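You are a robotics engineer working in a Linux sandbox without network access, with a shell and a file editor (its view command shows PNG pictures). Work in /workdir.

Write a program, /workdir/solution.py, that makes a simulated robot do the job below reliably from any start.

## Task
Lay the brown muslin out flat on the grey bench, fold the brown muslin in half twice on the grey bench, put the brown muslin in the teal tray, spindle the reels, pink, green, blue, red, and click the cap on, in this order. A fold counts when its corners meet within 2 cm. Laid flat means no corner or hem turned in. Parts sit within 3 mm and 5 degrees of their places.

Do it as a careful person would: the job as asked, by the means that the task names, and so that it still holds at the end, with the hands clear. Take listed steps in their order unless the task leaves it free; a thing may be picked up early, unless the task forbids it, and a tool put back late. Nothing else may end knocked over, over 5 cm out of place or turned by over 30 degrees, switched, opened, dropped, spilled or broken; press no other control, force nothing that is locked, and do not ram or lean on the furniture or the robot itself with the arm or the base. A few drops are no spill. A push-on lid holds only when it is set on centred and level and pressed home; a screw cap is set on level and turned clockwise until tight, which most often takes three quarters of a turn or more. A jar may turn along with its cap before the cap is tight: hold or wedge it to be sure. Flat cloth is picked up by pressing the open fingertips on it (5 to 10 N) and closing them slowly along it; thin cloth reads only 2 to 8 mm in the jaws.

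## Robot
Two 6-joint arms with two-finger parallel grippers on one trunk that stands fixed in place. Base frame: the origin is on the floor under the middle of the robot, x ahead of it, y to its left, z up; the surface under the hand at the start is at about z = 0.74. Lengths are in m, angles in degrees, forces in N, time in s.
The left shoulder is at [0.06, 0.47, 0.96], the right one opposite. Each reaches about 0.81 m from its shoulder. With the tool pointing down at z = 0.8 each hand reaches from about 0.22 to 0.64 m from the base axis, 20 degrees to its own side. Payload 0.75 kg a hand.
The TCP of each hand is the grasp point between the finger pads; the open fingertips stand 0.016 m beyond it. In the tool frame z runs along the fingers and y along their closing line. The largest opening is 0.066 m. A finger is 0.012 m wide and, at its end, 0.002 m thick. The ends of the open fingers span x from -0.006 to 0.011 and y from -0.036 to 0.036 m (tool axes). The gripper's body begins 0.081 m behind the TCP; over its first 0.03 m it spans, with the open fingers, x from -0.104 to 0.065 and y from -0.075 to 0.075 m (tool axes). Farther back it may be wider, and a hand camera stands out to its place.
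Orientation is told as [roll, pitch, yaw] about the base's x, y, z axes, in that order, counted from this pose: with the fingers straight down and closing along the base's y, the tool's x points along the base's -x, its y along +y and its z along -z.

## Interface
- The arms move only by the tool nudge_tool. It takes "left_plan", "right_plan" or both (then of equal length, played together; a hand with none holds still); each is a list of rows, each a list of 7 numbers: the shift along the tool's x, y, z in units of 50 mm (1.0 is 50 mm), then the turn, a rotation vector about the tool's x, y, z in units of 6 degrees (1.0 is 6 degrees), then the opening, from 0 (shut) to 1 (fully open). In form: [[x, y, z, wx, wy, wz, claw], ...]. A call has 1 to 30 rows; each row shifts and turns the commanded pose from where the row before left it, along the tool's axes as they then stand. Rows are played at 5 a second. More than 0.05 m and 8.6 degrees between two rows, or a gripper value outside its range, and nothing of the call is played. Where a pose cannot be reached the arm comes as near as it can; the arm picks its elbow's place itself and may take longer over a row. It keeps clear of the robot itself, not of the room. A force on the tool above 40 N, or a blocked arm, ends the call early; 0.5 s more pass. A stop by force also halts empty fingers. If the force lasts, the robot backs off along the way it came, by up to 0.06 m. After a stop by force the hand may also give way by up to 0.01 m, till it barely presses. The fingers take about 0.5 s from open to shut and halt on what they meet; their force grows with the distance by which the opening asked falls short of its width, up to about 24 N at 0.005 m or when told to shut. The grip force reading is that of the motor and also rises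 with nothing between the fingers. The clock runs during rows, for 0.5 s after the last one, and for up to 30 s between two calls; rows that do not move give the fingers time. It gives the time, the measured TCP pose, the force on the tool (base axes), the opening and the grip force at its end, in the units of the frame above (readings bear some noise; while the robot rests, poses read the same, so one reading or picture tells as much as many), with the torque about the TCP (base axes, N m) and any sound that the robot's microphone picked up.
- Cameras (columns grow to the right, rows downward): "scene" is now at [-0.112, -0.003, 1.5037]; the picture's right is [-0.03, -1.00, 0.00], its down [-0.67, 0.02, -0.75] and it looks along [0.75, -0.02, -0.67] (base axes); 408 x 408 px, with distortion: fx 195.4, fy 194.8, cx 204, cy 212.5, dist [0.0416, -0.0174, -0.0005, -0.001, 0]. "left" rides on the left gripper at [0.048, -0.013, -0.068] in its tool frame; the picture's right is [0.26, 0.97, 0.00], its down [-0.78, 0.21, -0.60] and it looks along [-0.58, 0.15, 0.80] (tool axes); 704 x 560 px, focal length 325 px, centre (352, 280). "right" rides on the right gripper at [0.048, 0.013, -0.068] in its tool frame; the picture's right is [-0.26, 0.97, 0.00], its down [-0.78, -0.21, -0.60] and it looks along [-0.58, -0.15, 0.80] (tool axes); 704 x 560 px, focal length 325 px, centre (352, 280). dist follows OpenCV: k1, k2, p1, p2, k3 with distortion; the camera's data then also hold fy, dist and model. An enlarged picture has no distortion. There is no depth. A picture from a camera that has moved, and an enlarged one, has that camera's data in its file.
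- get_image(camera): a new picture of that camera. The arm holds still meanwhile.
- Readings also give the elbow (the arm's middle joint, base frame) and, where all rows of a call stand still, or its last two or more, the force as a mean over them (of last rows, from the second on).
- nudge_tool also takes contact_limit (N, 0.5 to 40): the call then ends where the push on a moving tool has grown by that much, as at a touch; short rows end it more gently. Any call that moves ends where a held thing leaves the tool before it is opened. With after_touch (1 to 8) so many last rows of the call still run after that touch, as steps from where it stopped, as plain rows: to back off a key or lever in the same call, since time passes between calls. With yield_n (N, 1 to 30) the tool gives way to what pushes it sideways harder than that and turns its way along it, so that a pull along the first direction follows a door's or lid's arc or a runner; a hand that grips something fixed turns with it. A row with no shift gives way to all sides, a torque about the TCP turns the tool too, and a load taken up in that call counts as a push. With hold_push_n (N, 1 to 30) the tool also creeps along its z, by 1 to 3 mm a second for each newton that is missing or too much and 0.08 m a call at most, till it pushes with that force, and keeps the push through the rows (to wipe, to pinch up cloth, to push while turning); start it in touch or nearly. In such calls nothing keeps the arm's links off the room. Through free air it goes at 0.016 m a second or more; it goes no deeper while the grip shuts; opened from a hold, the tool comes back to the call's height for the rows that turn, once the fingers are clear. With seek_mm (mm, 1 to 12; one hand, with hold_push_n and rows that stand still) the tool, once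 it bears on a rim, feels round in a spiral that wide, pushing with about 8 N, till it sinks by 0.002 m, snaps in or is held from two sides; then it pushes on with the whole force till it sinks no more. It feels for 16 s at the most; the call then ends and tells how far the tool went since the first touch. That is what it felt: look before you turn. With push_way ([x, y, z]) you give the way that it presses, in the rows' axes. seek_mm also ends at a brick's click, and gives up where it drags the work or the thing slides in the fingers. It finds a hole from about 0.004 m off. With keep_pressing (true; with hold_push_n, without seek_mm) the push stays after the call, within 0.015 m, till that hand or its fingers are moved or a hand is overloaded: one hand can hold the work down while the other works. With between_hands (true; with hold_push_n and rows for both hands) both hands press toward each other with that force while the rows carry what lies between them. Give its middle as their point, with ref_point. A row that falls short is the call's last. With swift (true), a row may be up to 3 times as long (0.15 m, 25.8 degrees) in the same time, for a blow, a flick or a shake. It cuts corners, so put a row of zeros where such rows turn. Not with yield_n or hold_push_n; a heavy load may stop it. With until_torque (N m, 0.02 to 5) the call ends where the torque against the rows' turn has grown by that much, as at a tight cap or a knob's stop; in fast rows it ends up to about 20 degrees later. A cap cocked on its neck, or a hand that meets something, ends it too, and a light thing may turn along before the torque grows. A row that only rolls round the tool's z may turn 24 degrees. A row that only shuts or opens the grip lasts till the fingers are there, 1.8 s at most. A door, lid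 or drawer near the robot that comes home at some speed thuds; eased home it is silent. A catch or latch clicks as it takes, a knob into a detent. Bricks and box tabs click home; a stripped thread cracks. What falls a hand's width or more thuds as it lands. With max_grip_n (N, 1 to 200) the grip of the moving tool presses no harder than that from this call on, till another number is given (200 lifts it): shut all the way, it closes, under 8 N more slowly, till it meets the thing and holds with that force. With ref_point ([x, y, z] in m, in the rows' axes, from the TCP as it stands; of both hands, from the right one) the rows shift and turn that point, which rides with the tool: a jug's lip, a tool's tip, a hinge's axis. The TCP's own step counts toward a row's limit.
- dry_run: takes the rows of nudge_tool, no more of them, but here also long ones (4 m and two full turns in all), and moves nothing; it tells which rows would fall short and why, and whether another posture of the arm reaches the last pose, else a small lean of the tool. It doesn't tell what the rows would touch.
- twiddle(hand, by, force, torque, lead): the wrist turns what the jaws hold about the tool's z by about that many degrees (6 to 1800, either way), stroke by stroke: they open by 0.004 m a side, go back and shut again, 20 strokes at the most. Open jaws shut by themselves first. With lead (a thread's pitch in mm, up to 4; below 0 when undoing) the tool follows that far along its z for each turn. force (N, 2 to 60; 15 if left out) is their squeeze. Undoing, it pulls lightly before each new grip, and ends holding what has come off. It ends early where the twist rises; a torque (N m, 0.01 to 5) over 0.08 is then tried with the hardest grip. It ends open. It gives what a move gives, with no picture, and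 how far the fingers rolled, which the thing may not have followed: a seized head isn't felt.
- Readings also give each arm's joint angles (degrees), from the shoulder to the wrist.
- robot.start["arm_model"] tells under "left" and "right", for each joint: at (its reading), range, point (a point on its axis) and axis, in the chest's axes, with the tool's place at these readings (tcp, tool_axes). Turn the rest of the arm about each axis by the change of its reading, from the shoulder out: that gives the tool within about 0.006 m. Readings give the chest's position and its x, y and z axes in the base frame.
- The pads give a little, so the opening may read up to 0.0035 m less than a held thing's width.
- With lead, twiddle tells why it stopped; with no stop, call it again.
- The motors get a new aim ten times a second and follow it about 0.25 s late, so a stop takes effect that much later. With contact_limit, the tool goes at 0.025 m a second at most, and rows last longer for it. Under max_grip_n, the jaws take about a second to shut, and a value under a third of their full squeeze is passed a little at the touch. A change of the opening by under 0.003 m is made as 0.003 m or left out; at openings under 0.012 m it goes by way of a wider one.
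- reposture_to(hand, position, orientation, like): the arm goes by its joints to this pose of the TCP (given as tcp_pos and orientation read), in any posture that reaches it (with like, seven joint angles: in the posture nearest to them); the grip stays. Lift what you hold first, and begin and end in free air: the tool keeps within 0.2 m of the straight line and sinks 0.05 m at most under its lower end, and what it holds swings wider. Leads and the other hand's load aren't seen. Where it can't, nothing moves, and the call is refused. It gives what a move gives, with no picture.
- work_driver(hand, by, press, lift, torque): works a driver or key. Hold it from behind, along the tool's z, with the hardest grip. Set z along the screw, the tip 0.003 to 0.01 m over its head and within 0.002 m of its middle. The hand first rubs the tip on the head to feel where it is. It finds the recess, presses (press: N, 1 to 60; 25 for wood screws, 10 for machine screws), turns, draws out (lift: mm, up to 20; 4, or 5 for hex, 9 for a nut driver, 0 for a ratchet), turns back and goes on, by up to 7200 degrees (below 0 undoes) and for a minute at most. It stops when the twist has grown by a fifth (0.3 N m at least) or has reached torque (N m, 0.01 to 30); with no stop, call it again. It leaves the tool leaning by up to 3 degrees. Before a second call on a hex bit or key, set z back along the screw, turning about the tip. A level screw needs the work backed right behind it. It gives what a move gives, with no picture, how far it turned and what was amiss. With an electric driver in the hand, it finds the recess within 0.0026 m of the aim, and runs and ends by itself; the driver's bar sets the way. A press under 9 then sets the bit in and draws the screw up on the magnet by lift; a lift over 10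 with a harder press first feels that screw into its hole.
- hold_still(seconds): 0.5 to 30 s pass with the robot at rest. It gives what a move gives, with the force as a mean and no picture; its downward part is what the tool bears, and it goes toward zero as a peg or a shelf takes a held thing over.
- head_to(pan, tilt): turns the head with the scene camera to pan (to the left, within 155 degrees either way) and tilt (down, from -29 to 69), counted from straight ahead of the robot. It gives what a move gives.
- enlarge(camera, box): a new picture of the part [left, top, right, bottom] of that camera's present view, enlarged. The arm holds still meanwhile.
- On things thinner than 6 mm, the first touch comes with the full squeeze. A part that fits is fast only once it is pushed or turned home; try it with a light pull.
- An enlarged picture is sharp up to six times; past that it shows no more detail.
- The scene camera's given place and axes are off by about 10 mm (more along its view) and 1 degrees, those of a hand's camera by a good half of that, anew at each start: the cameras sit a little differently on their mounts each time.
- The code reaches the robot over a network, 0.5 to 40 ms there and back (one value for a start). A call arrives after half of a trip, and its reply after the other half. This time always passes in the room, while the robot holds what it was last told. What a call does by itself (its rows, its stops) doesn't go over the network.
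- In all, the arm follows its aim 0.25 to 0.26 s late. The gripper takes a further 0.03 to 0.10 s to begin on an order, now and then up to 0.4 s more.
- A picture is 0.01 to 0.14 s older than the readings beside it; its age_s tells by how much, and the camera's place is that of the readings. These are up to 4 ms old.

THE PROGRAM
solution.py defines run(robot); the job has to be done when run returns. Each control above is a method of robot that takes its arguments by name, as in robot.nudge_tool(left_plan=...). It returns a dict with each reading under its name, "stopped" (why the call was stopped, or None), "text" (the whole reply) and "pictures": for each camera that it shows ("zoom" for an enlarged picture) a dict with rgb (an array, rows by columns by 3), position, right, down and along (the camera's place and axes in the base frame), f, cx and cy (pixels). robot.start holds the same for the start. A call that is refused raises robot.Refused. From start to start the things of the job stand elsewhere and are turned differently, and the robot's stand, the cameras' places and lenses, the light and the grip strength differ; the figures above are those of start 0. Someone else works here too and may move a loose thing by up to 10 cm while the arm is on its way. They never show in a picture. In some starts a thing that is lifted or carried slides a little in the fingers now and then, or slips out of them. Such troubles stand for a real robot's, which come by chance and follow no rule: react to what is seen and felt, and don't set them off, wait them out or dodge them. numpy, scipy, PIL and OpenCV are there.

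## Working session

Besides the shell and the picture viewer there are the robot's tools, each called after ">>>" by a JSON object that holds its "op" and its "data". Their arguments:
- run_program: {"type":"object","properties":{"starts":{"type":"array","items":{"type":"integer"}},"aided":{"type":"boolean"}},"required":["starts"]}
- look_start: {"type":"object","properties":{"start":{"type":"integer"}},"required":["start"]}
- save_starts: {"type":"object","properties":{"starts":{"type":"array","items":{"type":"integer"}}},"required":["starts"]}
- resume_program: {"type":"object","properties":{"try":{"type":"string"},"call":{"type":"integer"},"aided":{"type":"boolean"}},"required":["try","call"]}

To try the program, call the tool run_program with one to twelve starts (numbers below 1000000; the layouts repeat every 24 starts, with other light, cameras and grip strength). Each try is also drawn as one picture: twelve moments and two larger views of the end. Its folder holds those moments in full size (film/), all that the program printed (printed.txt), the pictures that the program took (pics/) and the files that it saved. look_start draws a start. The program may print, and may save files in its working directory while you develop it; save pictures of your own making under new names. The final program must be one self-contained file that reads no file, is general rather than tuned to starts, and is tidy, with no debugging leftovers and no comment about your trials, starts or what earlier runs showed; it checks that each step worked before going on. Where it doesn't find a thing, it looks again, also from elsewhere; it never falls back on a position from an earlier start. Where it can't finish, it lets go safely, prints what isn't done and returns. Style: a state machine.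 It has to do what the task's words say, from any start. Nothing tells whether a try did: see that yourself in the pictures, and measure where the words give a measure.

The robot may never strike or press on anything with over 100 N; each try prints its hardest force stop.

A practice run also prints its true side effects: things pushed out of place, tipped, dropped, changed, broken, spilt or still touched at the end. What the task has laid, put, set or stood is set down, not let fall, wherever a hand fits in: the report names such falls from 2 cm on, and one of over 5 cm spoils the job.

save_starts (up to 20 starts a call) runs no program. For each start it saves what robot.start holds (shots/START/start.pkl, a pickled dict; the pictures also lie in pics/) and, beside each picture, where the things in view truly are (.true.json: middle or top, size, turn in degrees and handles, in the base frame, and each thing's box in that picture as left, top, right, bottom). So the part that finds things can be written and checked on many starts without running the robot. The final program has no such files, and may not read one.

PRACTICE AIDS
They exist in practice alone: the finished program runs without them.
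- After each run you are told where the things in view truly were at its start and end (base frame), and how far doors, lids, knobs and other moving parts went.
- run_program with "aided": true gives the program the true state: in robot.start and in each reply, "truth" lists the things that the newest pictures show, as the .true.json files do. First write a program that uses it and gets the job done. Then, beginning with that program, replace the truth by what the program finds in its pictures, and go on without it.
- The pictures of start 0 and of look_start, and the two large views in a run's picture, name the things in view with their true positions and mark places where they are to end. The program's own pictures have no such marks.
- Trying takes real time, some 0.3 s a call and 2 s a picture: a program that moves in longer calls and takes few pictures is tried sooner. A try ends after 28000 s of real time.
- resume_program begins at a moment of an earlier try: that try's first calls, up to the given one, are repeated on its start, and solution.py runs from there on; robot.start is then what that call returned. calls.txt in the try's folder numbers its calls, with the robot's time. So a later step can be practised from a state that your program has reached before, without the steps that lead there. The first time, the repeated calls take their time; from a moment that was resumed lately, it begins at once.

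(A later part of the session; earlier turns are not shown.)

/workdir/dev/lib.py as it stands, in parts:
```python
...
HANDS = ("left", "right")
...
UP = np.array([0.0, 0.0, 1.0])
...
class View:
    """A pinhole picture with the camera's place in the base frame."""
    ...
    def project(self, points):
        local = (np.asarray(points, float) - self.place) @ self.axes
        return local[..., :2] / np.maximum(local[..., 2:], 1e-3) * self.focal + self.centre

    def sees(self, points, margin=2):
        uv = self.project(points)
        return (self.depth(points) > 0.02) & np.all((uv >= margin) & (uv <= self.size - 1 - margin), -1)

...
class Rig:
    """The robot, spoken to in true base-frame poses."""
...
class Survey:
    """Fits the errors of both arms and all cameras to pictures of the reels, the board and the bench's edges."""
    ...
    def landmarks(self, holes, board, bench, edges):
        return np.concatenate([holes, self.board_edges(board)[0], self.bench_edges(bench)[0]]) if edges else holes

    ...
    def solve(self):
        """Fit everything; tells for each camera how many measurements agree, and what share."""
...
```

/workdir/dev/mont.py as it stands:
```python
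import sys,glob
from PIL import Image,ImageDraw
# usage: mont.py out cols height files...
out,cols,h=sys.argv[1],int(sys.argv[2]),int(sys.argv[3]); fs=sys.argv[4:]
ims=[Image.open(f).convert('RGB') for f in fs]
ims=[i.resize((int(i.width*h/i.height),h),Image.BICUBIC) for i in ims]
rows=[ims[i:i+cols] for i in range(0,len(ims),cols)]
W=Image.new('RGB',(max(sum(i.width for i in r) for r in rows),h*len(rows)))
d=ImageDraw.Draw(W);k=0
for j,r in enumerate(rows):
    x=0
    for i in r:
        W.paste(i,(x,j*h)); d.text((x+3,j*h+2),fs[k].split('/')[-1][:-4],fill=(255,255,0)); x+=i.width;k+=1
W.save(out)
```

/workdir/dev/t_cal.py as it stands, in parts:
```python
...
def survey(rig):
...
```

```bash
cd /workdir; cat > /tmp/calo.py <<'E'
import sys,pickle,time,types; sys.path.insert(0,'/workdir/dev')
from lib import *
def f3(v,n=3): return np.round(np.asarray(v,float),n).tolist()
for run in sys.argv[1:]:
    d=pickle.load(open(run+'/survey.pkl','rb')); rig=Rig(types.SimpleNamespace(start=d['start'])); rig.reading=d['reading']
    s=Survey(rig); s.holes=d['holes']
    for x in d['shots']:
        v=View.__new__(View); v.__dict__=x['view']; x['view']=v; s.shots.append(x)
    t=time.process_time(); ag=s.solve(); T=d['truth']
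    print(run,'cpu %.1f'%(time.process_time()-t),''.join(str(len(x['holes'])) for x in s.shots),{k:(v[0],round(v[1],2)) for k,v in ag.items()})
    B=np.array(T['small project board']['centre']); off=np.r_[s.board[:2]-B[:2],0]
    print('  board',f3(off*1000,1),f3(s.board[2],2),'bench',f3(s.bench),'holes',[f3((s.holes[n]-off-T[n+' lace reel']['centre']-UP*0.011)*1000,1) for n in s.holes if T[n+' lace reel']['tilt']==0])
    for h in HANDS:
        e=rig.arms[h].errors; print('  ',h,f3(np.degrees(e[:6]),2),f3(e[6:9]*1000,1),f3(np.degrees(e[9:11]),2),f3(e[11:14]*1000,1),f3(np.degrees(e[14:]),2))
    print('   scene',f3(rig.scene_error[:3]*1000,1),f3(np.degrees(rig.scene_error[3:]),2))
    for i,x in enumerate(s.shots):
        v=x['view']; im=v.rgb.copy(); P=s.landmarks(np.array(list(s.holes.values())),s.board,s.bench,True)
        for u in v.project(P[v.sees(P)]): cv2.circle(im,(int(round(u[0])),int(round(u[1]))),2,(0,255,0),-1)
        for u in x['holes'].values(): cv2.circle(im,(int(round(u[0])),int(round(u[1]))),8,(255,255,0),1)
        cv2.imwrite(f'{run}/fit{i:02d}.png',im[...,::-1])
E
export OMP_NUM_THREADS=1; cat runs/008*/log.txt; python3 /tmp/calo.py runs/008_*;  python3 dev/mont.py view/a.png 5 280 runs/008_start3/fit*.png
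```

```text
runs/008_start12 cpu 3.3 44443423311123222 {np.str_('scene'): (141, 0.95), np.str_('right'): (582, 0.94), np.str_('left'): (429, 0.74)}
  board [-0.7, -1.6, 0.0] -0.27 bench [0.23, -0.625, -0.213] holes [[-0.1, 0.3, 0.1], [-0.6, 0.3, 0.0]]
   left [1.71, -1.18, -0.3, -2.93, 2.02, 4.49] [0.9, -1.5, -3.7] [-0.08, 0.2] [3.1, 11.7, 4.8] [1.05, 0.45, -0.74]
   right [0.14, -0.11, 0.19, -1.35, -0.04, -4.33] [-1.9, 1.0, -0.2] [-0.08, -0.1] [-0.5, -0.6, 7.3] [0.46, 0.42, 0.34]
   scene [6.2, -1.6, -29.1] [-0.23, 0.39, -0.55]
runs/008_start15 cpu 2.6 34433332310013132 {np.str_('scene'): (128, 0.9), np.str_('right'): (501, 0.92), np.str_('left'): (481, 0.91)}
  board [8.1, -2.4, 0.0] -0.27 bench [0.289, -0.676, -0.218] holes [[-0.4, -0.1, 0.6], [-0.1, 0.0, 0.6]]
   left [0.62, 0.04, -0.33, -2.69, -2.22, -2.18] [1.0, 1.9, -0.7] [-0.02, -0.11] [0.5, 2.0, -4.0] [-0.36, -0.23, 0.91]
   right [-1.18, 0.34, -0.22, 2.7, -1.01, -6.67] [1.8, -2.0, -0.8] [0.17, -0.37] [-4.9, -3.1, 3.8] [0.32, -0.69, 0.59]
   scene [-15.5, 1.0, -6.0] [-0.16, -1.1, 0.22]
runs/008_start2 cpu 3.0 44433423321213223 {np.str_('scene'): (132, 0.93), np.str_('right'): (450, 0.91), np.str_('left'): (274, 0.6)}
  board [11.8, -3.6, 0.0] -0.69 bench [0.574, -0.824, 15.398] holes [[-0.0, 0.3, 0.3], [-0.6, 1.2, -0.1]]
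   left [0.15, -0.63, 0.19, 0.45, 0.16, -1.27] [-0.6, 0.6, 7.4] [-0.65, -0.35] [-18.7, 18.8, 35.8] [1.16, -0.41, -0.44]
   right [-1.46, -0.1, -0.27, 1.64, -1.43, -0.4] [0.7, 0.9, -1.3] [-0.04, 0.05] [-11.0, -5.5, 7.6] [-0.37, 0.26, 0.09]
   scene [-0.2, -8.6, 6.9] [-0.59, 0.33, 0.46]
runs/008_start3 cpu 2.9 23343323431113222 {np.str_('scene'): (132, 0.92), np.str_('right'): (562, 0.91), np.str_('left'): (541, 0.95)}
  board [2.1, -4.6, 0.0] -0.76 bench [0.235, -0.624, -0.699] holes [[0.1, 1.4, 0.6], [-0.2, 0.1, 0.7]]
   left [-1.36, 0.33, 0.09, 2.22, -3.69, 4.07] [-2.8, -0.5, 4.3] [0.25, -0.26] [-4.6, 2.9, 2.7] [-0.05, -0.06, 1.04]
   right [-0.54, -0.32, 0.06, -0.61, 1.23, 0.96] [2.6, 0.3, 1.1] [-0.07, 0.27] [-7.9, -2.5, -0.3] [0.55, 0.94, -0.14]
   scene [2.0, 1.6, -15.1] [0.2, -1.18, -0.55]
runs/008_start4 cpu 2.8 44333422330112043 {np.str_('scene'): (136, 0.93), np.str_('right'): (458, 0.92), np.str_('left'): (317, 0.77)}
  board [2.7, -2.8, 0.0] -0.48 bench [0.285, -0.673, -0.396] holes [[-0.5, -0.6, 0.2], [0.4, 0.1, 0.7], [-0.3, 0.2, 0.3]]
   left [-0.75, -0.41, 0.87, 0.4, -2.96, -6.23] [1.5, -3.0, 7.2] [0.44, -0.08] [-1.7, 3.8, -4.0] [0.08, -0.07, 0.59]
   right [1.81, -0.27, -0.49, -6.7, -0.09, -2.74] [-0.5, 4.3, -1.0] [-0.61, 0.35] [-4.0, -2.6, 5.7] [0.47, -0.14, 0.29]
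   scene [-6.1, -7.9, -14.5] [-0.31, -0.24, -0.42]
runs/008_start7 cpu 2.9 34324432441233342 {np.str_('scene'): (125, 0.91), np.str_('right'): (522, 0.85), np.str_('left'): (483, 0.86)}
  board [1.3, 0.1, 0.0] 0.07 bench [0.281, -0.677, 0.185] holes [[-0.0, -0.4, 0.3], [0.6, 0.0, 0.4]]
   left [0.5, 0.36, 0.96, -0.99, -1.03, -1.39] [0.9, -2.2, 7.2] [-0.09, 0.18] [-3.6, -6.2, 0.3] [0.09, -0.76, 0.14]
   right [0.39, -0.58, 0.17, -1.7, -1.03, -3.86] [-3.0, 2.5, 1.8] [-0.35, 0.49] [4.0, 0.3, -11.9] [-0.46, -0.19, -0.54]
   scene [12.0, -3.4, -16.1] [0.68, -0.3, 0.85]cat: 'runs/008*/log.txt': No such file or directory
```

View /workdir/view/a.png

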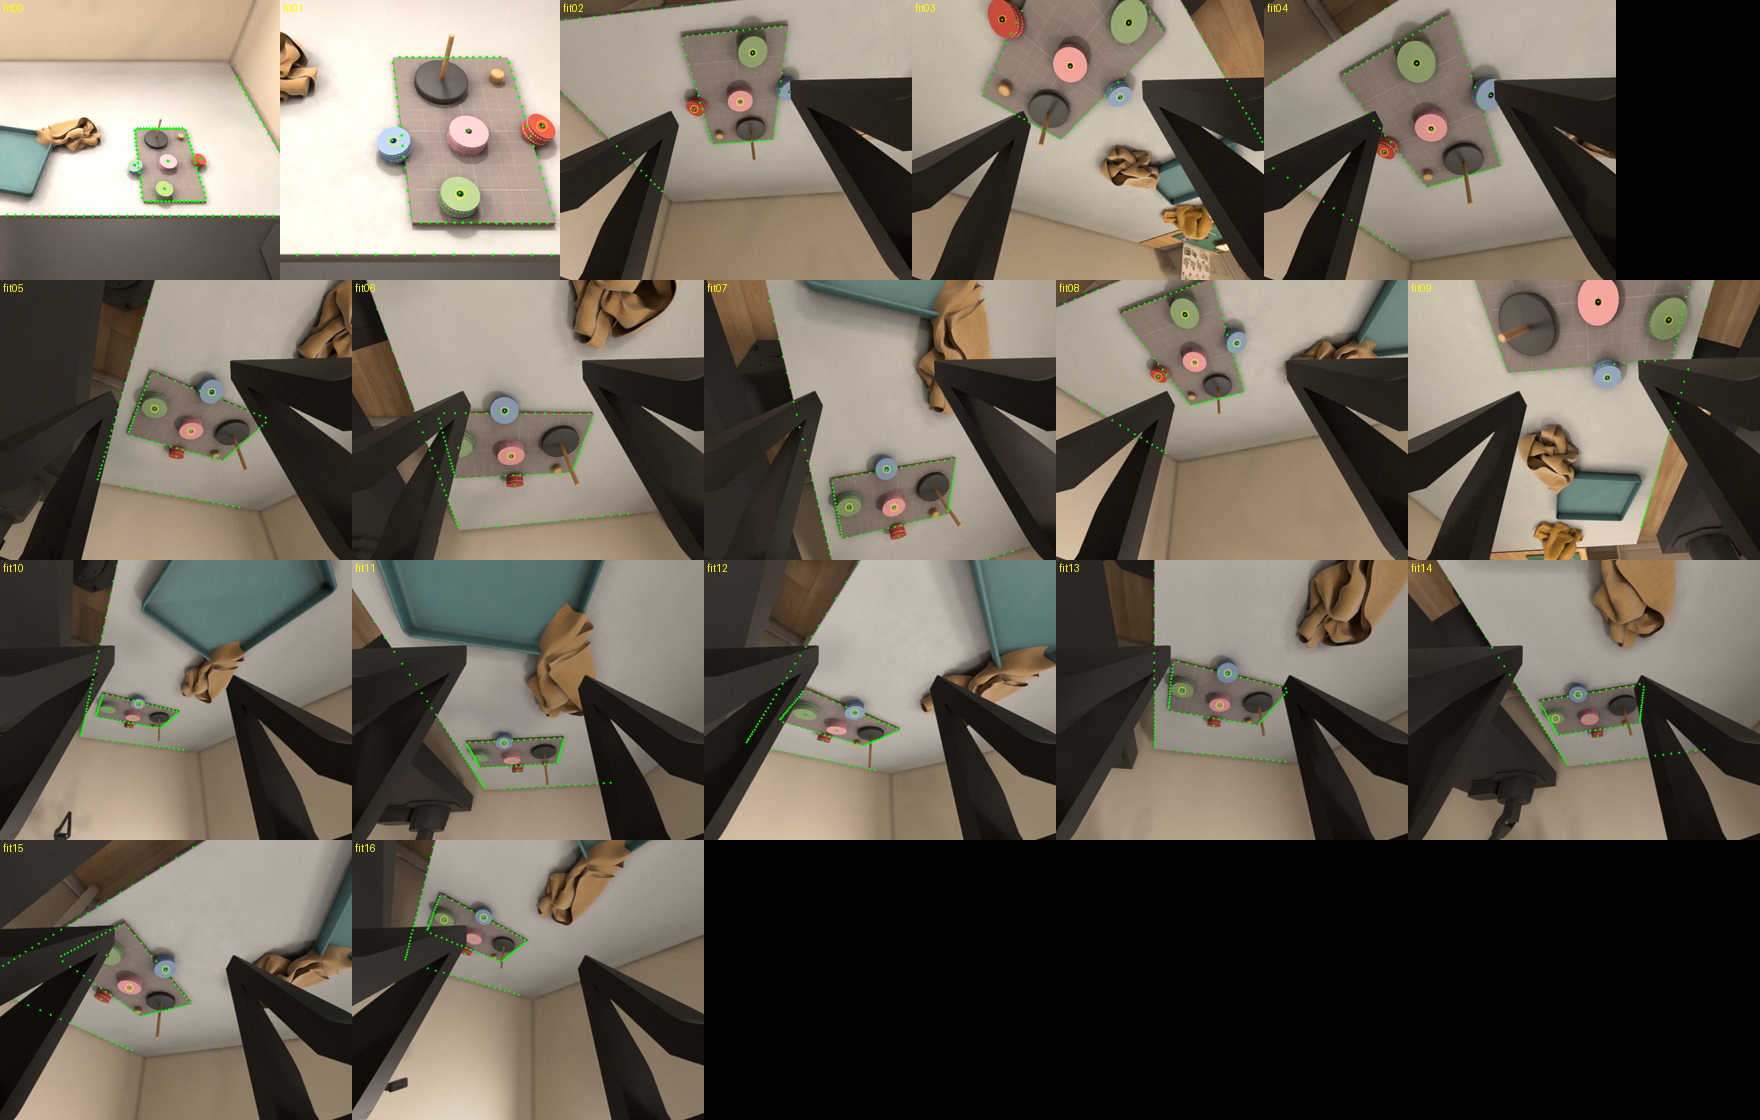

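```bash
cd /workdir; ls; ls src dev runs; wc -l src/*.py dev/*.py; cat src/a_geometry.py
```

```text
build.py
dev
pics
runs
shots
solution.py
src
start0
view
dev:
__pycache__
base.py
debug.py
kin.py
lib.py
mont.py
t_cal.py

runs:
003_start1
004_start0
005_start0
006_start0
006_start2
006_start3
006_start4
007_start0
007_start13
007_start15
007_start19
007_start2
007_start3
007_start4
007_start5
008_start12
008_start15
008_start2
008_start3
008_start4
008_start7

src:
a_geometry.py
b_rig.py
c_vision.py
d_calibration.py
  235 src/a_geometry.py
  123 src/b_rig.py
  154 src/c_vision.py
  214 src/d_calibration.py
  100 dev/base.py
   15 dev/debug.py
   16 dev/kin.py
  726 dev/lib.py
   14 dev/mont.py
   23 dev/t_cal.py
 1620 total
"""Lay the muslin flat, fold it twice, put it in the tray, spindle the four reels and click the cap on."""
import copy
import itertools

import cv2
import numpy as np
from scipy.optimize import least_squares
from scipy.spatial.transform import Rotation

cv2.setNumThreads(1)

# ---------------------------------------------------------------- the robot and the things of the job

HANDS = ("left", "right")
OTHER = {"left": "right", "right": "left"}
SIDE = {"left": 1.0, "right": -1.0}
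UP = np.array([0.0, 0.0, 1.0])
FINGERS_DOWN = np.diag([-1.0, 1.0, -1.0])
FULL_OPENING = 0.066
FINGERTIP = np.array([0.0034, 0.0, 0.015])      # middle of the fingers' end, tool frame
FINGERTIP_HALF_WIDTH = 0.005
# Outline edges of the finger on the tool's +y side with the jaws shut: back, tip and inner edge.
FINGER_EDGES = np.array([[[0.00812, 0.00124, 0.0164], [0.01425, 0.01506, -0.0146]],
                         [[0.00800, -0.00005, 0.0153], [-0.00160, -0.00032, 0.0147]],
                         [[-0.00104, -0.00026, 0.0164], [-0.01607, 0.00395, -0.0246]]])

BENCH_Z = 0.74
BOARD_SIZE = np.array([0.30, 0.19])
BOARD_Z = BENCH_Z + 0.009
TRAY_SIZE, TRAY_HEIGHT, TRAY_FLOOR = 0.25, 0.03, 0.005
REEL_RADIUS = {"pink": 0.028, "green": 0.026, "blue": 0.024, "red": 0.022}   # in spindling order
REEL_HEIGHT = 0.022
CAP_RADIUS, CAP_HEIGHT = 0.011, 0.017
SPINDLE_HEIGHT, SPINDLE_FOOT_RADIUS = 0.112, 0.042
CLOTH_SIDE = 0.335


class Trouble(Exception):
    """A step did not work; the state machine decides how to go on."""


# ---------------------------------------------------------------- geometry

def norm(v):
    return float(np.linalg.norm(v))


def unit(v):
    v = np.asarray(v, float)
    return v / np.maximum(np.linalg.norm(v, axis=-1, keepdims=True), 1e-12)


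def perp(v):
    """A plane vector turned a quarter turn anticlockwise."""
    v = np.asarray(v, float)
    return np.stack([-v[..., 1], v[..., 0]], -1)


def heading(v):
    return float(np.degrees(np.arctan2(v[1], v[0])))


def toward(degrees):
    return np.array([np.cos(np.radians(degrees)), np.sin(np.radians(degrees))])


def wrap(degrees, period=360.0):
    return (degrees + period / 2) % period - period / 2


def at_height(xy, z):
    xy = np.asarray(xy, float)[..., :2]
    return np.concatenate([xy, np.broadcast_to(z, xy.shape[:-1])[..., None]], -1)


def turn(rotvec):
    return Rotation.from_rotvec(rotvec).as_matrix()


def rotvec_of(matrix):
    return Rotation.from_matrix(matrix).as_rotvec()


def angle_between(a, b):
    return float(np.degrees(np.arccos(np.clip(unit(a) @ unit(b), -1, 1))))


def turn_onto(a, b):
    """The shortest rotation that takes direction a to direction b."""
    return turn(unit(np.cross(a, b)) * np.radians(angle_between(a, b)))


def pointing(yaw, lean=0.0, lean_to=None):
    """Fingers down and turned by yaw, then leaned so that they point toward the heading lean_to."""
    axis = at_height(-perp(toward(yaw if lean_to is None else lean_to)), 0.0)
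    return turn(axis * np.radians(lean)) @ turn(UP * np.radians(yaw)) @ FINGERS_DOWN


def rectangle(centre, size, yaw):
    """The four corners, anticlockwise."""
    u = toward(yaw)
    half = np.array([[1, 1], [-1, 1], [-1, -1], [1, -1]]) * np.asarray(size) / 2
    return np.asarray(centre)[:2] + half @ np.array([u, perp(u)])


class View:
    """A pinhole picture with the camera's place in the base frame."""

    def __init__(self, picture):
        self.rgb = picture["rgb"]
        self.place = np.array(picture["position"], float)
        u, _, vt = np.linalg.svd(np.array([picture["right"], picture["down"], picture["along"]], float).T)
        self.axes = u @ vt
        self.focal = np.array([picture["f"], picture.get("fy", picture["f"])], float)
        self.centre = np.array([picture["cx"], picture["cy"]], float) - 0.5
        self.size = np.array(self.rgb.shape[1::-1])

    def moved(self, place, axes):
        view = copy.copy(self)
        view.place, view.axes = place, axes
        return view

    def depth(self, points):
        return (np.asarray(points) - self.place) @ self.axes[:, 2]

    def project(self, points):
        local = (np.asarray(points, float) - self.place) @ self.axes
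        return local[..., :2] / np.maximum(local[..., 2:], 1e-3) * self.focal + self.centre

    def sees(self, points, margin=2):
        uv = self.project(points)
        return (self.depth(points) > 0.02) & np.all((uv >= margin) & (uv <= self.size - 1 - margin), -1)

    def ray(self, uv):
        return unit(at_height((np.asarray(uv, float) - self.centre) / self.focal, 1.0) @ self.axes.T)

    def on_plane(self, uv, point, normal):
        ray = self.ray(uv)
        return self.place + ray * ((np.asarray(point) - self.place) @ normal / (ray @ normal))[..., None]

    def on_level(self, uv, z):
        return self.on_plane(uv, UP * z, UP)


def triangulate(views, pixels):
    """The point nearest to the rays through the pixels, and its largest distance from them."""
    across = [np.eye(3) - np.outer(v.ray(uv), v.ray(uv)) for v, uv in zip(views, pixels)]
    point = np.linalg.solve(sum(across), sum(a @ v.place for a, v in zip(across, views)))
    return point, max(norm(a @ (point - v.place)) for a, v in zip(across, views))


class Arm:
    """Reach of one arm, and the difference between its read and its true pose.

    errors holds six joint offsets, the shift and tilt of the arm's base, and the shift and turn
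    of the hand camera on its mount."""

    ERROR_SPREAD = np.r_[np.radians([1.2, 0.5, 0.5, 4.0, 2.0, 2.5]), [0.005] * 3, np.radians([0.3] * 2),
                         [0.007] * 3, np.radians([0.6] * 3)]

    def __init__(self, hand, start):
        model = start["arm_model"][hand]
        points = np.array(model["point"]) + start["chest position"]
        self.shoulder = points[1]
        self.upper, self.fore = norm(points[3] - points[1]), norm(points[5] - points[3])
        self.hand = norm(np.array(model["tcp"]) + start["chest position"] - points[5])
        upper_lean = angle_between(points[3] - points[1], UP) * np.sign(
            (points[3] - points[1])[:2] @ (points[5] - points[1])[:2])
        self.upper_limit = upper_lean + model["range"][1][1] - model["at"][1]
        place, axes = read_pose(start, hand)
        camera = View(start["pictures"][hand])
        self.mount = axes.T @ (camera.place - place), axes.T @ camera.axes
        self.errors = np.zeros(len(self.ERROR_SPREAD))

    def joints(self, place, axes):
        """Points and axes of the six joints for a pose, and how far it stays inside the arm's limits (degrees)."""
        wrist = place - self.hand * axes[:, 2]
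        span = wrist - self.shoulder
        out = at_height(unit(span[:2]), 0.0)
        length = np.clip(norm(span), 0.05, self.upper + self.fore - 1e-6)
        bend = np.arccos(np.clip((self.upper ** 2 + length ** 2 - self.fore ** 2) / (2 * self.upper * length), -1, 1))
        lean = np.arctan2(norm(span[:2]), span[2]) - bend
        elbow = self.shoulder + self.upper * (np.sin(lean) * out + np.cos(lean) * UP)
        fore, pitch = unit(wrist - elbow), np.cross(UP, out)
        wrist_axis = unit(np.cross(fore, axes[:, 2]))
        wrist_bend = angle_between(fore, axes[:, 2])
        spare = min(np.degrees(bend) - 9, self.upper_limit - np.degrees(lean) - 2, wrist_bend - 10, 122 - wrist_bend,
                    100 - angle_between(pitch, wrist_axis), 168 - angle_between(wrist_axis, axes[:, 1]))
        return (np.array([self.shoulder, self.shoulder, elbow, wrist, wrist, wrist]),
                np.array([UP, pitch, pitch, fore, wrist_axis, axes[:, 2]]), spare)

    def error_motion(self, points, axes, errors):
        """Rotation and shift from read to true, for one or many postures."""
        rotation, shift = turn([errors[9], errors[10], 0.0]), errors[6:9]
        shift = shift + self.shoulder - rotation @ self.shoulder
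        for k in range(6):
            joint, point = turn(axes[..., k, :] * errors[k]), points[..., k, :, None]
            shift = shift + (rotation @ (point - joint @ point))[..., 0]
            rotation = rotation @ joint
        return rotation, shift

    def true_pose(self, place, axes):
        rotation, shift = self.error_motion(*self.joints(place, axes)[:2], self.errors)
        return rotation @ place + shift, rotation @ axes

    def pose_to_read(self, place, axes):
        read = place, axes
        for _ in range(3):
            rotation, shift = self.error_motion(*self.joints(*read)[:2], self.errors)
            read = rotation.T @ (place - shift), rotation.T @ axes
        return read

    def camera_mount(self, errors=None):
        errors = self.errors if errors is None else errors
        return self.mount[0] + errors[11:14], self.mount[1] @ turn(errors[14:17])

    def spare(self, place, axes):
        return self.joints(*self.pose_to_read(place, axes))[2]

    def heading_to(self, place):
        return heading(np.asarray(place)[:2] - self.shoulder[:2])

    def leaned_to_reach(self, place, axes, most=75):
        """These axes, leaned away from the shoulder just far enough for the arm to reach the place, or None."""
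        pivot = at_height(-perp(toward(self.heading_to(place))), 0.0)
        for lean in range(0, most + 1, 3):
            leaned = turn(pivot * np.radians(lean)) @ axes
            if self.joints(place, leaned)[2] > -6 and self.spare(place, leaned) > 0:
                return leaned
        return None


def read_pose(reading, hand):
    axes = Rotation.from_euler("xyz", reading[hand + "_orientation"], degrees=True).as_matrix() @ FINGERS_DOWN
    return np.array(reading[hand + "_tcp_pos"], float), axes
```

```bash
cd /workdir; cat src/b_rig.py src/c_vision.py
```

```text
# ---------------------------------------------------------------- moving and looking

class Rig:
    """The robot, spoken to in true base-frame poses."""

    def __init__(self, robot):
        self.robot = robot
        self.reading = dict(robot.start)
        self.arms = {h: Arm(h, robot.start) for h in HANDS}
        self.aim = {h: read_pose(self.reading, h) for h in HANDS}
        self.jaws = {h: self.opening(h) for h in HANDS}
        self.scene_error = np.zeros(6)
        self.scene = None

    def call(self, control, **arguments):
        reply = getattr(self.robot, control)(**arguments)
        self.reading.update(reply)
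        return reply

    def pose(self, hand):
        return self.arms[hand].true_pose(*read_pose(self.reading, hand))

    def tip(self, hand):
        place, axes = self.pose(hand)
        return place + axes @ FINGERTIP

    def opening(self, hand):
        return self.reading[hand + "_opening"]

    def force(self, hand):
        return np.array(self.reading[hand + "_contact_force"], float)

    def aimed_pose(self, hand):
        return self.arms[hand].true_pose(*self.aim[hand])

    def play(self, paths, pressing=False, **options):
        """Play equally long lists of (place, axes, opening); tells why the motion was stopped, if it was.

        Rows count from where the hand is, so that sag and friction are made up for. While it is
        pressing they count from where it was last sent."""
        plans = {}
        for hand, path in paths.items():
            place, axes = self.aim[hand]
            plans[hand] = []
            for goal_place, goal_axes, opening in path:
                next_place, next_axes = self.arms[hand].pose_to_read(goal_place, goal_axes)
                row = [*(axes.T @ (next_place - place) / 0.05), *(np.degrees(rotvec_of(axes.T @ next_axes)) / 6),
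                       min(max(opening / FULL_OPENING, 0.0), 1.0)]
                plans[hand].append([float(x) for x in row])
                place, axes = next_place, next_axes
            self.aim[hand], self.jaws[hand] = (place, axes), path[-1][2]
        stopped = None
        for first in range(0, len(next(iter(plans.values()))), 30):
            rows = {hand + "_plan": plan[first:first + 30] for hand, plan in plans.items()}
            stopped = self.call("nudge_tool", **rows, **options)["stopped"]
            if stopped:
                break
        if stopped or not pressing:
            for hand in paths:
                self.aim[hand] = read_pose(self.reading, hand)
        return stopped

    def follow(self, routes, step=0.035, opening=None, **options):
        """Move each hand through its list of (place, axes) waypoints, the hands in step with each other."""
        routes = {h: [self.aimed_pose(h)] + list(route) for h, route in routes.items()}
        legs = [max(max(norm(r[i + 1][0] - r[i][0]) / step, norm(rotvec_of(r[i][1].T @ r[i + 1][1])) / 0.1, 0.05)
                    for r in routes.values()) for i in range(len(next(iter(routes.values()))) - 1)]
        count = int(np.ceil(sum(legs)))
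        pace = np.r_[0.5, np.ones(count - 1), 0.5] if count > 1 else np.ones(1)
        progress = np.interp(np.cumsum(pace) / pace.sum() * sum(legs), np.r_[0, np.cumsum(legs)], range(len(legs) + 1))
        paths = {}
        for hand, route in routes.items():
            width = (opening or {}).get(hand, self.jaws[hand])
            paths[hand] = []
            for t in progress:
                i = min(int(t), len(legs) - 1)
                (p0, a0), (p1, a1) = route[i], route[i + 1]
                place, axes = p0 + (t - i) * (p1 - p0), a0 @ turn((t - i) * rotvec_of(a0.T @ a1))
                paths[hand].append((place, axes, width))
        return self.play(paths, **options)

    def move(self, goals, within=None, **options):
        """Move each hand straight to its (place, axes), and correct what is left until it is within that distance."""
        stopped = self.follow({h: [goal] for h, goal in goals.items()}, **options)
        for _ in range(4 if within else 0):
            off = {h: [goal] for h, goal in goals.items() if norm(self.pose(h)[0] - goal[0]) > within}
            if stopped or not off:
                break
            stopped = self.follow(off)
        return stopped

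    def set_jaws(self, openings, rows=1, **options):
        """Open or shut the jaws in so many rows without moving the hands."""
        plans = {h + "_plan": [[0.0] * 6 + [float(np.clip(w / FULL_OPENING, 0, 1))]
                               for w in np.linspace(self.jaws[h], width, rows + 1)[1:]] for h, width in openings.items()}
        self.jaws.update(openings)
        return self.call("nudge_tool", **plans, **options)["stopped"]

    def placed(self, camera, picture):
        """The picture as a View from where its camera truly is."""
        view = View(picture)
        if camera == "scene":
            return view.moved(view.place + self.scene_error[:3], turn(self.scene_error[3:]) @ view.axes)
        place, axes = self.pose(camera)
        offset, mount = self.arms[camera].camera_mount()
        return view.moved(place + axes @ offset, axes @ mount)

    def look(self, hand):
        return self.placed(hand, self.call("get_image", camera=hand)["pictures"][hand])

    def enlarge(self, camera, whole, points, margin=0.0):
        """An enlarged picture of the part of the whole view that holds the points."""
        uv = whole.project(points).reshape(-1, 2)
        pad = margin * whole.focal[0] / float(np.min(whole.depth(points)))
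        half = np.clip(np.max((np.ptp(uv, axis=0) / 2 + pad) / whole.size), 1 / 12, 0.5) * whole.size
        middle = np.clip((uv.min(0) + uv.max(0)) / 2, half, whole.size - half)
        box = [float(x) for x in np.r_[middle - half, middle + half]]
        return self.placed(camera, self.call("enlarge", camera=camera, box=box)["pictures"]["zoom"])

    def scene_view(self, points, margin=0.0):
        return self.enlarge("scene", self.scene, points, margin)


# ---------------------------------------------------------------- seeing

# Hue range (degrees), saturation range and least brightness, relative to the grey of the bench.
COLOURS = {"pink": (-28, -1, 0.17, 0.45, 0.55), "red": (-4, 14, 0.46, 0.85, 0.3), "green": (72, 125, 0.15, 0.6, 0.3),
           "blue": (204, 232, 0.19, 0.6, 0.3), "teal": (165, 203, 0.13, 0.75, 0.15), "brown": (19, 42, 0.27, 0.85, 0.1),
           "board": (-60, 24, 0.035, 0.17, 0.5)}


def sample(image, uv):
    """Bilinear values of the image at the pixels."""
    uv = np.asarray(uv, np.float32)
    flat = uv.reshape(len(uv), -1, 2)
    values = cv2.remap(image, flat[..., 0], flat[..., 1], cv2.INTER_LINEAR, borderMode=cv2.BORDER_REPLICATE)
    return values.reshape(uv.shape[:-1] + image.shape[2:])


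def bench_grey(view):
    """The colour that the grey bench has in this picture."""
    grid = np.stack(np.meshgrid(np.arange(0.3, 0.9, 0.01), np.arange(-0.6, 0.5, 0.01)), -1).reshape(-1, 2)
    points = at_height(grid, BENCH_Z)
    colours = sample(view.rgb, view.project(points[view.sees(points)])[:, None])[:, 0].astype(float)
    low, high = np.percentile(colours.min(1), [55, 90])
    return np.median(colours[(colours.min(1) >= low) & (colours.min(1) <= high)], 0)


def hsv_of(rgb, grey):
    return cv2.cvtColor(cv2.GaussianBlur(rgb.astype(np.float32), (0, 0), 0.7) / np.float32(grey), cv2.COLOR_RGB2HSV)


def colour_mask(hsv, name):
    low, high, pale, rich, dark = COLOURS[name]
    return (((hsv[..., 0] - low) % 360 <= high - low) & (hsv[..., 1] >= pale) & (hsv[..., 1] <= rich)
            & (hsv[..., 2] >= dark)).astype(np.uint8)


def disc(radius):
    return cv2.getStructuringElement(cv2.MORPH_ELLIPSE, (2 * radius + 1,) * 2)


def opened(mask, radius):
    return cv2.morphologyEx(mask, cv2.MORPH_OPEN, disc(radius))


def closed(mask, radius):
    return cv2.morphologyEx(mask, cv2.MORPH_CLOSE, disc(radius))


def blobs(mask, least=1):
    """The connected parts of a mask as (mask, area, centre), largest first."""
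    count, labels, stats, centres = cv2.connectedComponentsWithStats(mask)
    order = sorted(range(1, count), key=lambda k: -stats[k, cv2.CC_STAT_AREA])[:12]
    return [((labels == k).astype(np.uint8), stats[k, cv2.CC_STAT_AREA], centres[k])
            for k in order if stats[k, cv2.CC_STAT_AREA] >= least]


def outline(mask):
    return max(cv2.findContours(mask, cv2.RETR_EXTERNAL, cv2.CHAIN_APPROX_NONE)[0], key=len)[:, 0]


def filled(mask, contour):
    return cv2.fillPoly(np.zeros_like(mask), [np.round(contour).astype(np.int32)], 1)


def find_edges(view, points, tangents, reach, hidden=None):
    """Look across the projected model edges for the nearest strong step in colour.

    Gives the pixels found, the unit normals there, and which of the points found one."""
    uv = view.project(points)
    along = unit(view.project(points + 0.001 * tangents) - uv)
    normal = perp(along)
    steps = np.arange(-reach - 1, reach + 1.01, 0.5)
    line = uv[:, None] + steps[None, :, None] * normal[:, None]
    profile = np.log(sum(sample(view.rgb, line + k * along[:, None]).astype(np.float32) for k in range(-2, 3)) / 5 + 15)
    profile = (profile[:, :-2] + 2 * profile[:, 1:-1] + profile[:, 2:]) / 4
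    strength = np.linalg.norm(profile[:, 2:] - profile[:, :-2], axis=-1)
    steps = steps[2:-2]
    peaks = np.zeros_like(strength, bool)
    peaks[:, 1:-1] = (strength[:, 1:-1] >= strength[:, :-2]) & (strength[:, 1:-1] > strength[:, 2:])
    best = np.clip(np.argmax(peaks * np.sqrt(strength) * np.exp(-0.7 * (steps / reach) ** 2), 1), 1, len(steps) - 2)
    before, peak, after = (strength[np.arange(len(uv)), best + k] for k in (-1, 0, 1))
    shift = steps[best] + 0.5 * np.clip((before - after) / np.minimum(2 * (before - 2 * peak + after), -1e-9), -1, 1)
    found = view.sees(points, 4) & (peak > 0.035) & peaks.any(1)
    if hidden is not None:
        found &= sample(hidden, line).max(1) == 0
    return uv + shift[:, None] * normal, normal, found


def polygon_edges(corners, z, count, inset=0.012):
    """Points along the sides of a level polygon, and the sides' directions there."""
    points, tangents = [], []
    for a, b in zip(corners, np.roll(corners, -1, 0)):
        way = unit(b - a)
        points.append(np.linspace(a + inset * way, b - inset * way, count))
        tangents.append(np.tile(way, (count, 1)))
    return at_height(np.concatenate(points), z), at_height(np.concatenate(tangents), 0.0)


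def circle_edges(centre, normal, radius, count):
    angles = np.linspace(0, 2 * np.pi, count, endpoint=False)
    spokes = at_height(np.stack([np.cos(angles), np.sin(angles)], -1), 0.0) @ turn_onto(UP, normal).T
    return centre + radius * spokes, np.cross(normal, spokes)


class Chart:
    """A level grid laid over a part of the bench: columns run along x, rows along y."""

    def __init__(self, low, high, cell):
        self.low, self.cell = np.asarray(low, float), cell
        self.shape = tuple(np.ceil((np.asarray(high) - self.low) / cell).astype(int)[::-1] + 1)

    def to_bench(self, cells):
        return self.low + np.asarray(cells, float) * self.cell

    def to_cells(self, xy):
        return (np.asarray(xy, float)[..., :2] - self.low) / self.cell

    def points(self, z):
        return at_height(self.to_bench(np.stack(np.meshgrid(*map(np.arange, self.shape[::-1])), -1)), z)

    def draw(self, view, image, z):
        """The image of that view as seen from straight above, true at the height z."""
        points = self.points(z)
        top = sample(image, view.project(points))
        top[~view.sees(points, 0)] = 0
        return top


def find_reel_hole(view, hsv, name, near=None, within=None):
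    """The pixel of the hole in the top of the reel of that colour, or None."""
    for mask, area, centre in blobs(closed(opened(colour_mask(hsv, name), 1), 1), 30):
        spot = view.on_level(centre, BOARD_Z + REEL_HEIGHT) if near is None else near
        if view.ray(centre)[2] > -0.1 and near is None:
            continue
        radius = REEL_RADIUS[name] * view.focal[0] / view.depth(spot)
        if not 0.3 < area / (np.pi * radius ** 2) < 2.6 or (near is None and not on_bench(spot)):
            continue
        if near is not None and norm(view.project(near) - centre) > within * radius / REEL_RADIUS[name]:
            continue
        body = cv2.erode(filled(mask, outline(mask)), disc(1))
        face = np.percentile(hsv[..., 2][mask > 0], 70)
        for hole, size, middle in blobs(body & (hsv[..., 2] < 0.55 * face), 3):
            ring = (cv2.dilate(hole, disc(max(3, int(radius / 5)))) > 0) & (cv2.dilate(hole, disc(2)) == 0)
            if 0.005 < size / (np.pi * radius ** 2) < 0.1 and np.mean(hsv[..., 2][ring] > 0.75 * face) > 0.9:
                rows, columns = np.nonzero(cv2.dilate(hole, disc(2)))
                weight = np.clip(0.85 - hsv[rows, columns, 2] / face, 0, 0.35)
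                return np.array([columns @ weight, rows @ weight]) / weight.sum()
    return None


def on_bench(point):
    """Whether a point lies on the part of the bench where the things of the job can be."""
    return 0.18 < point[0] < 0.85 and -0.65 < point[1] < 0.65
```

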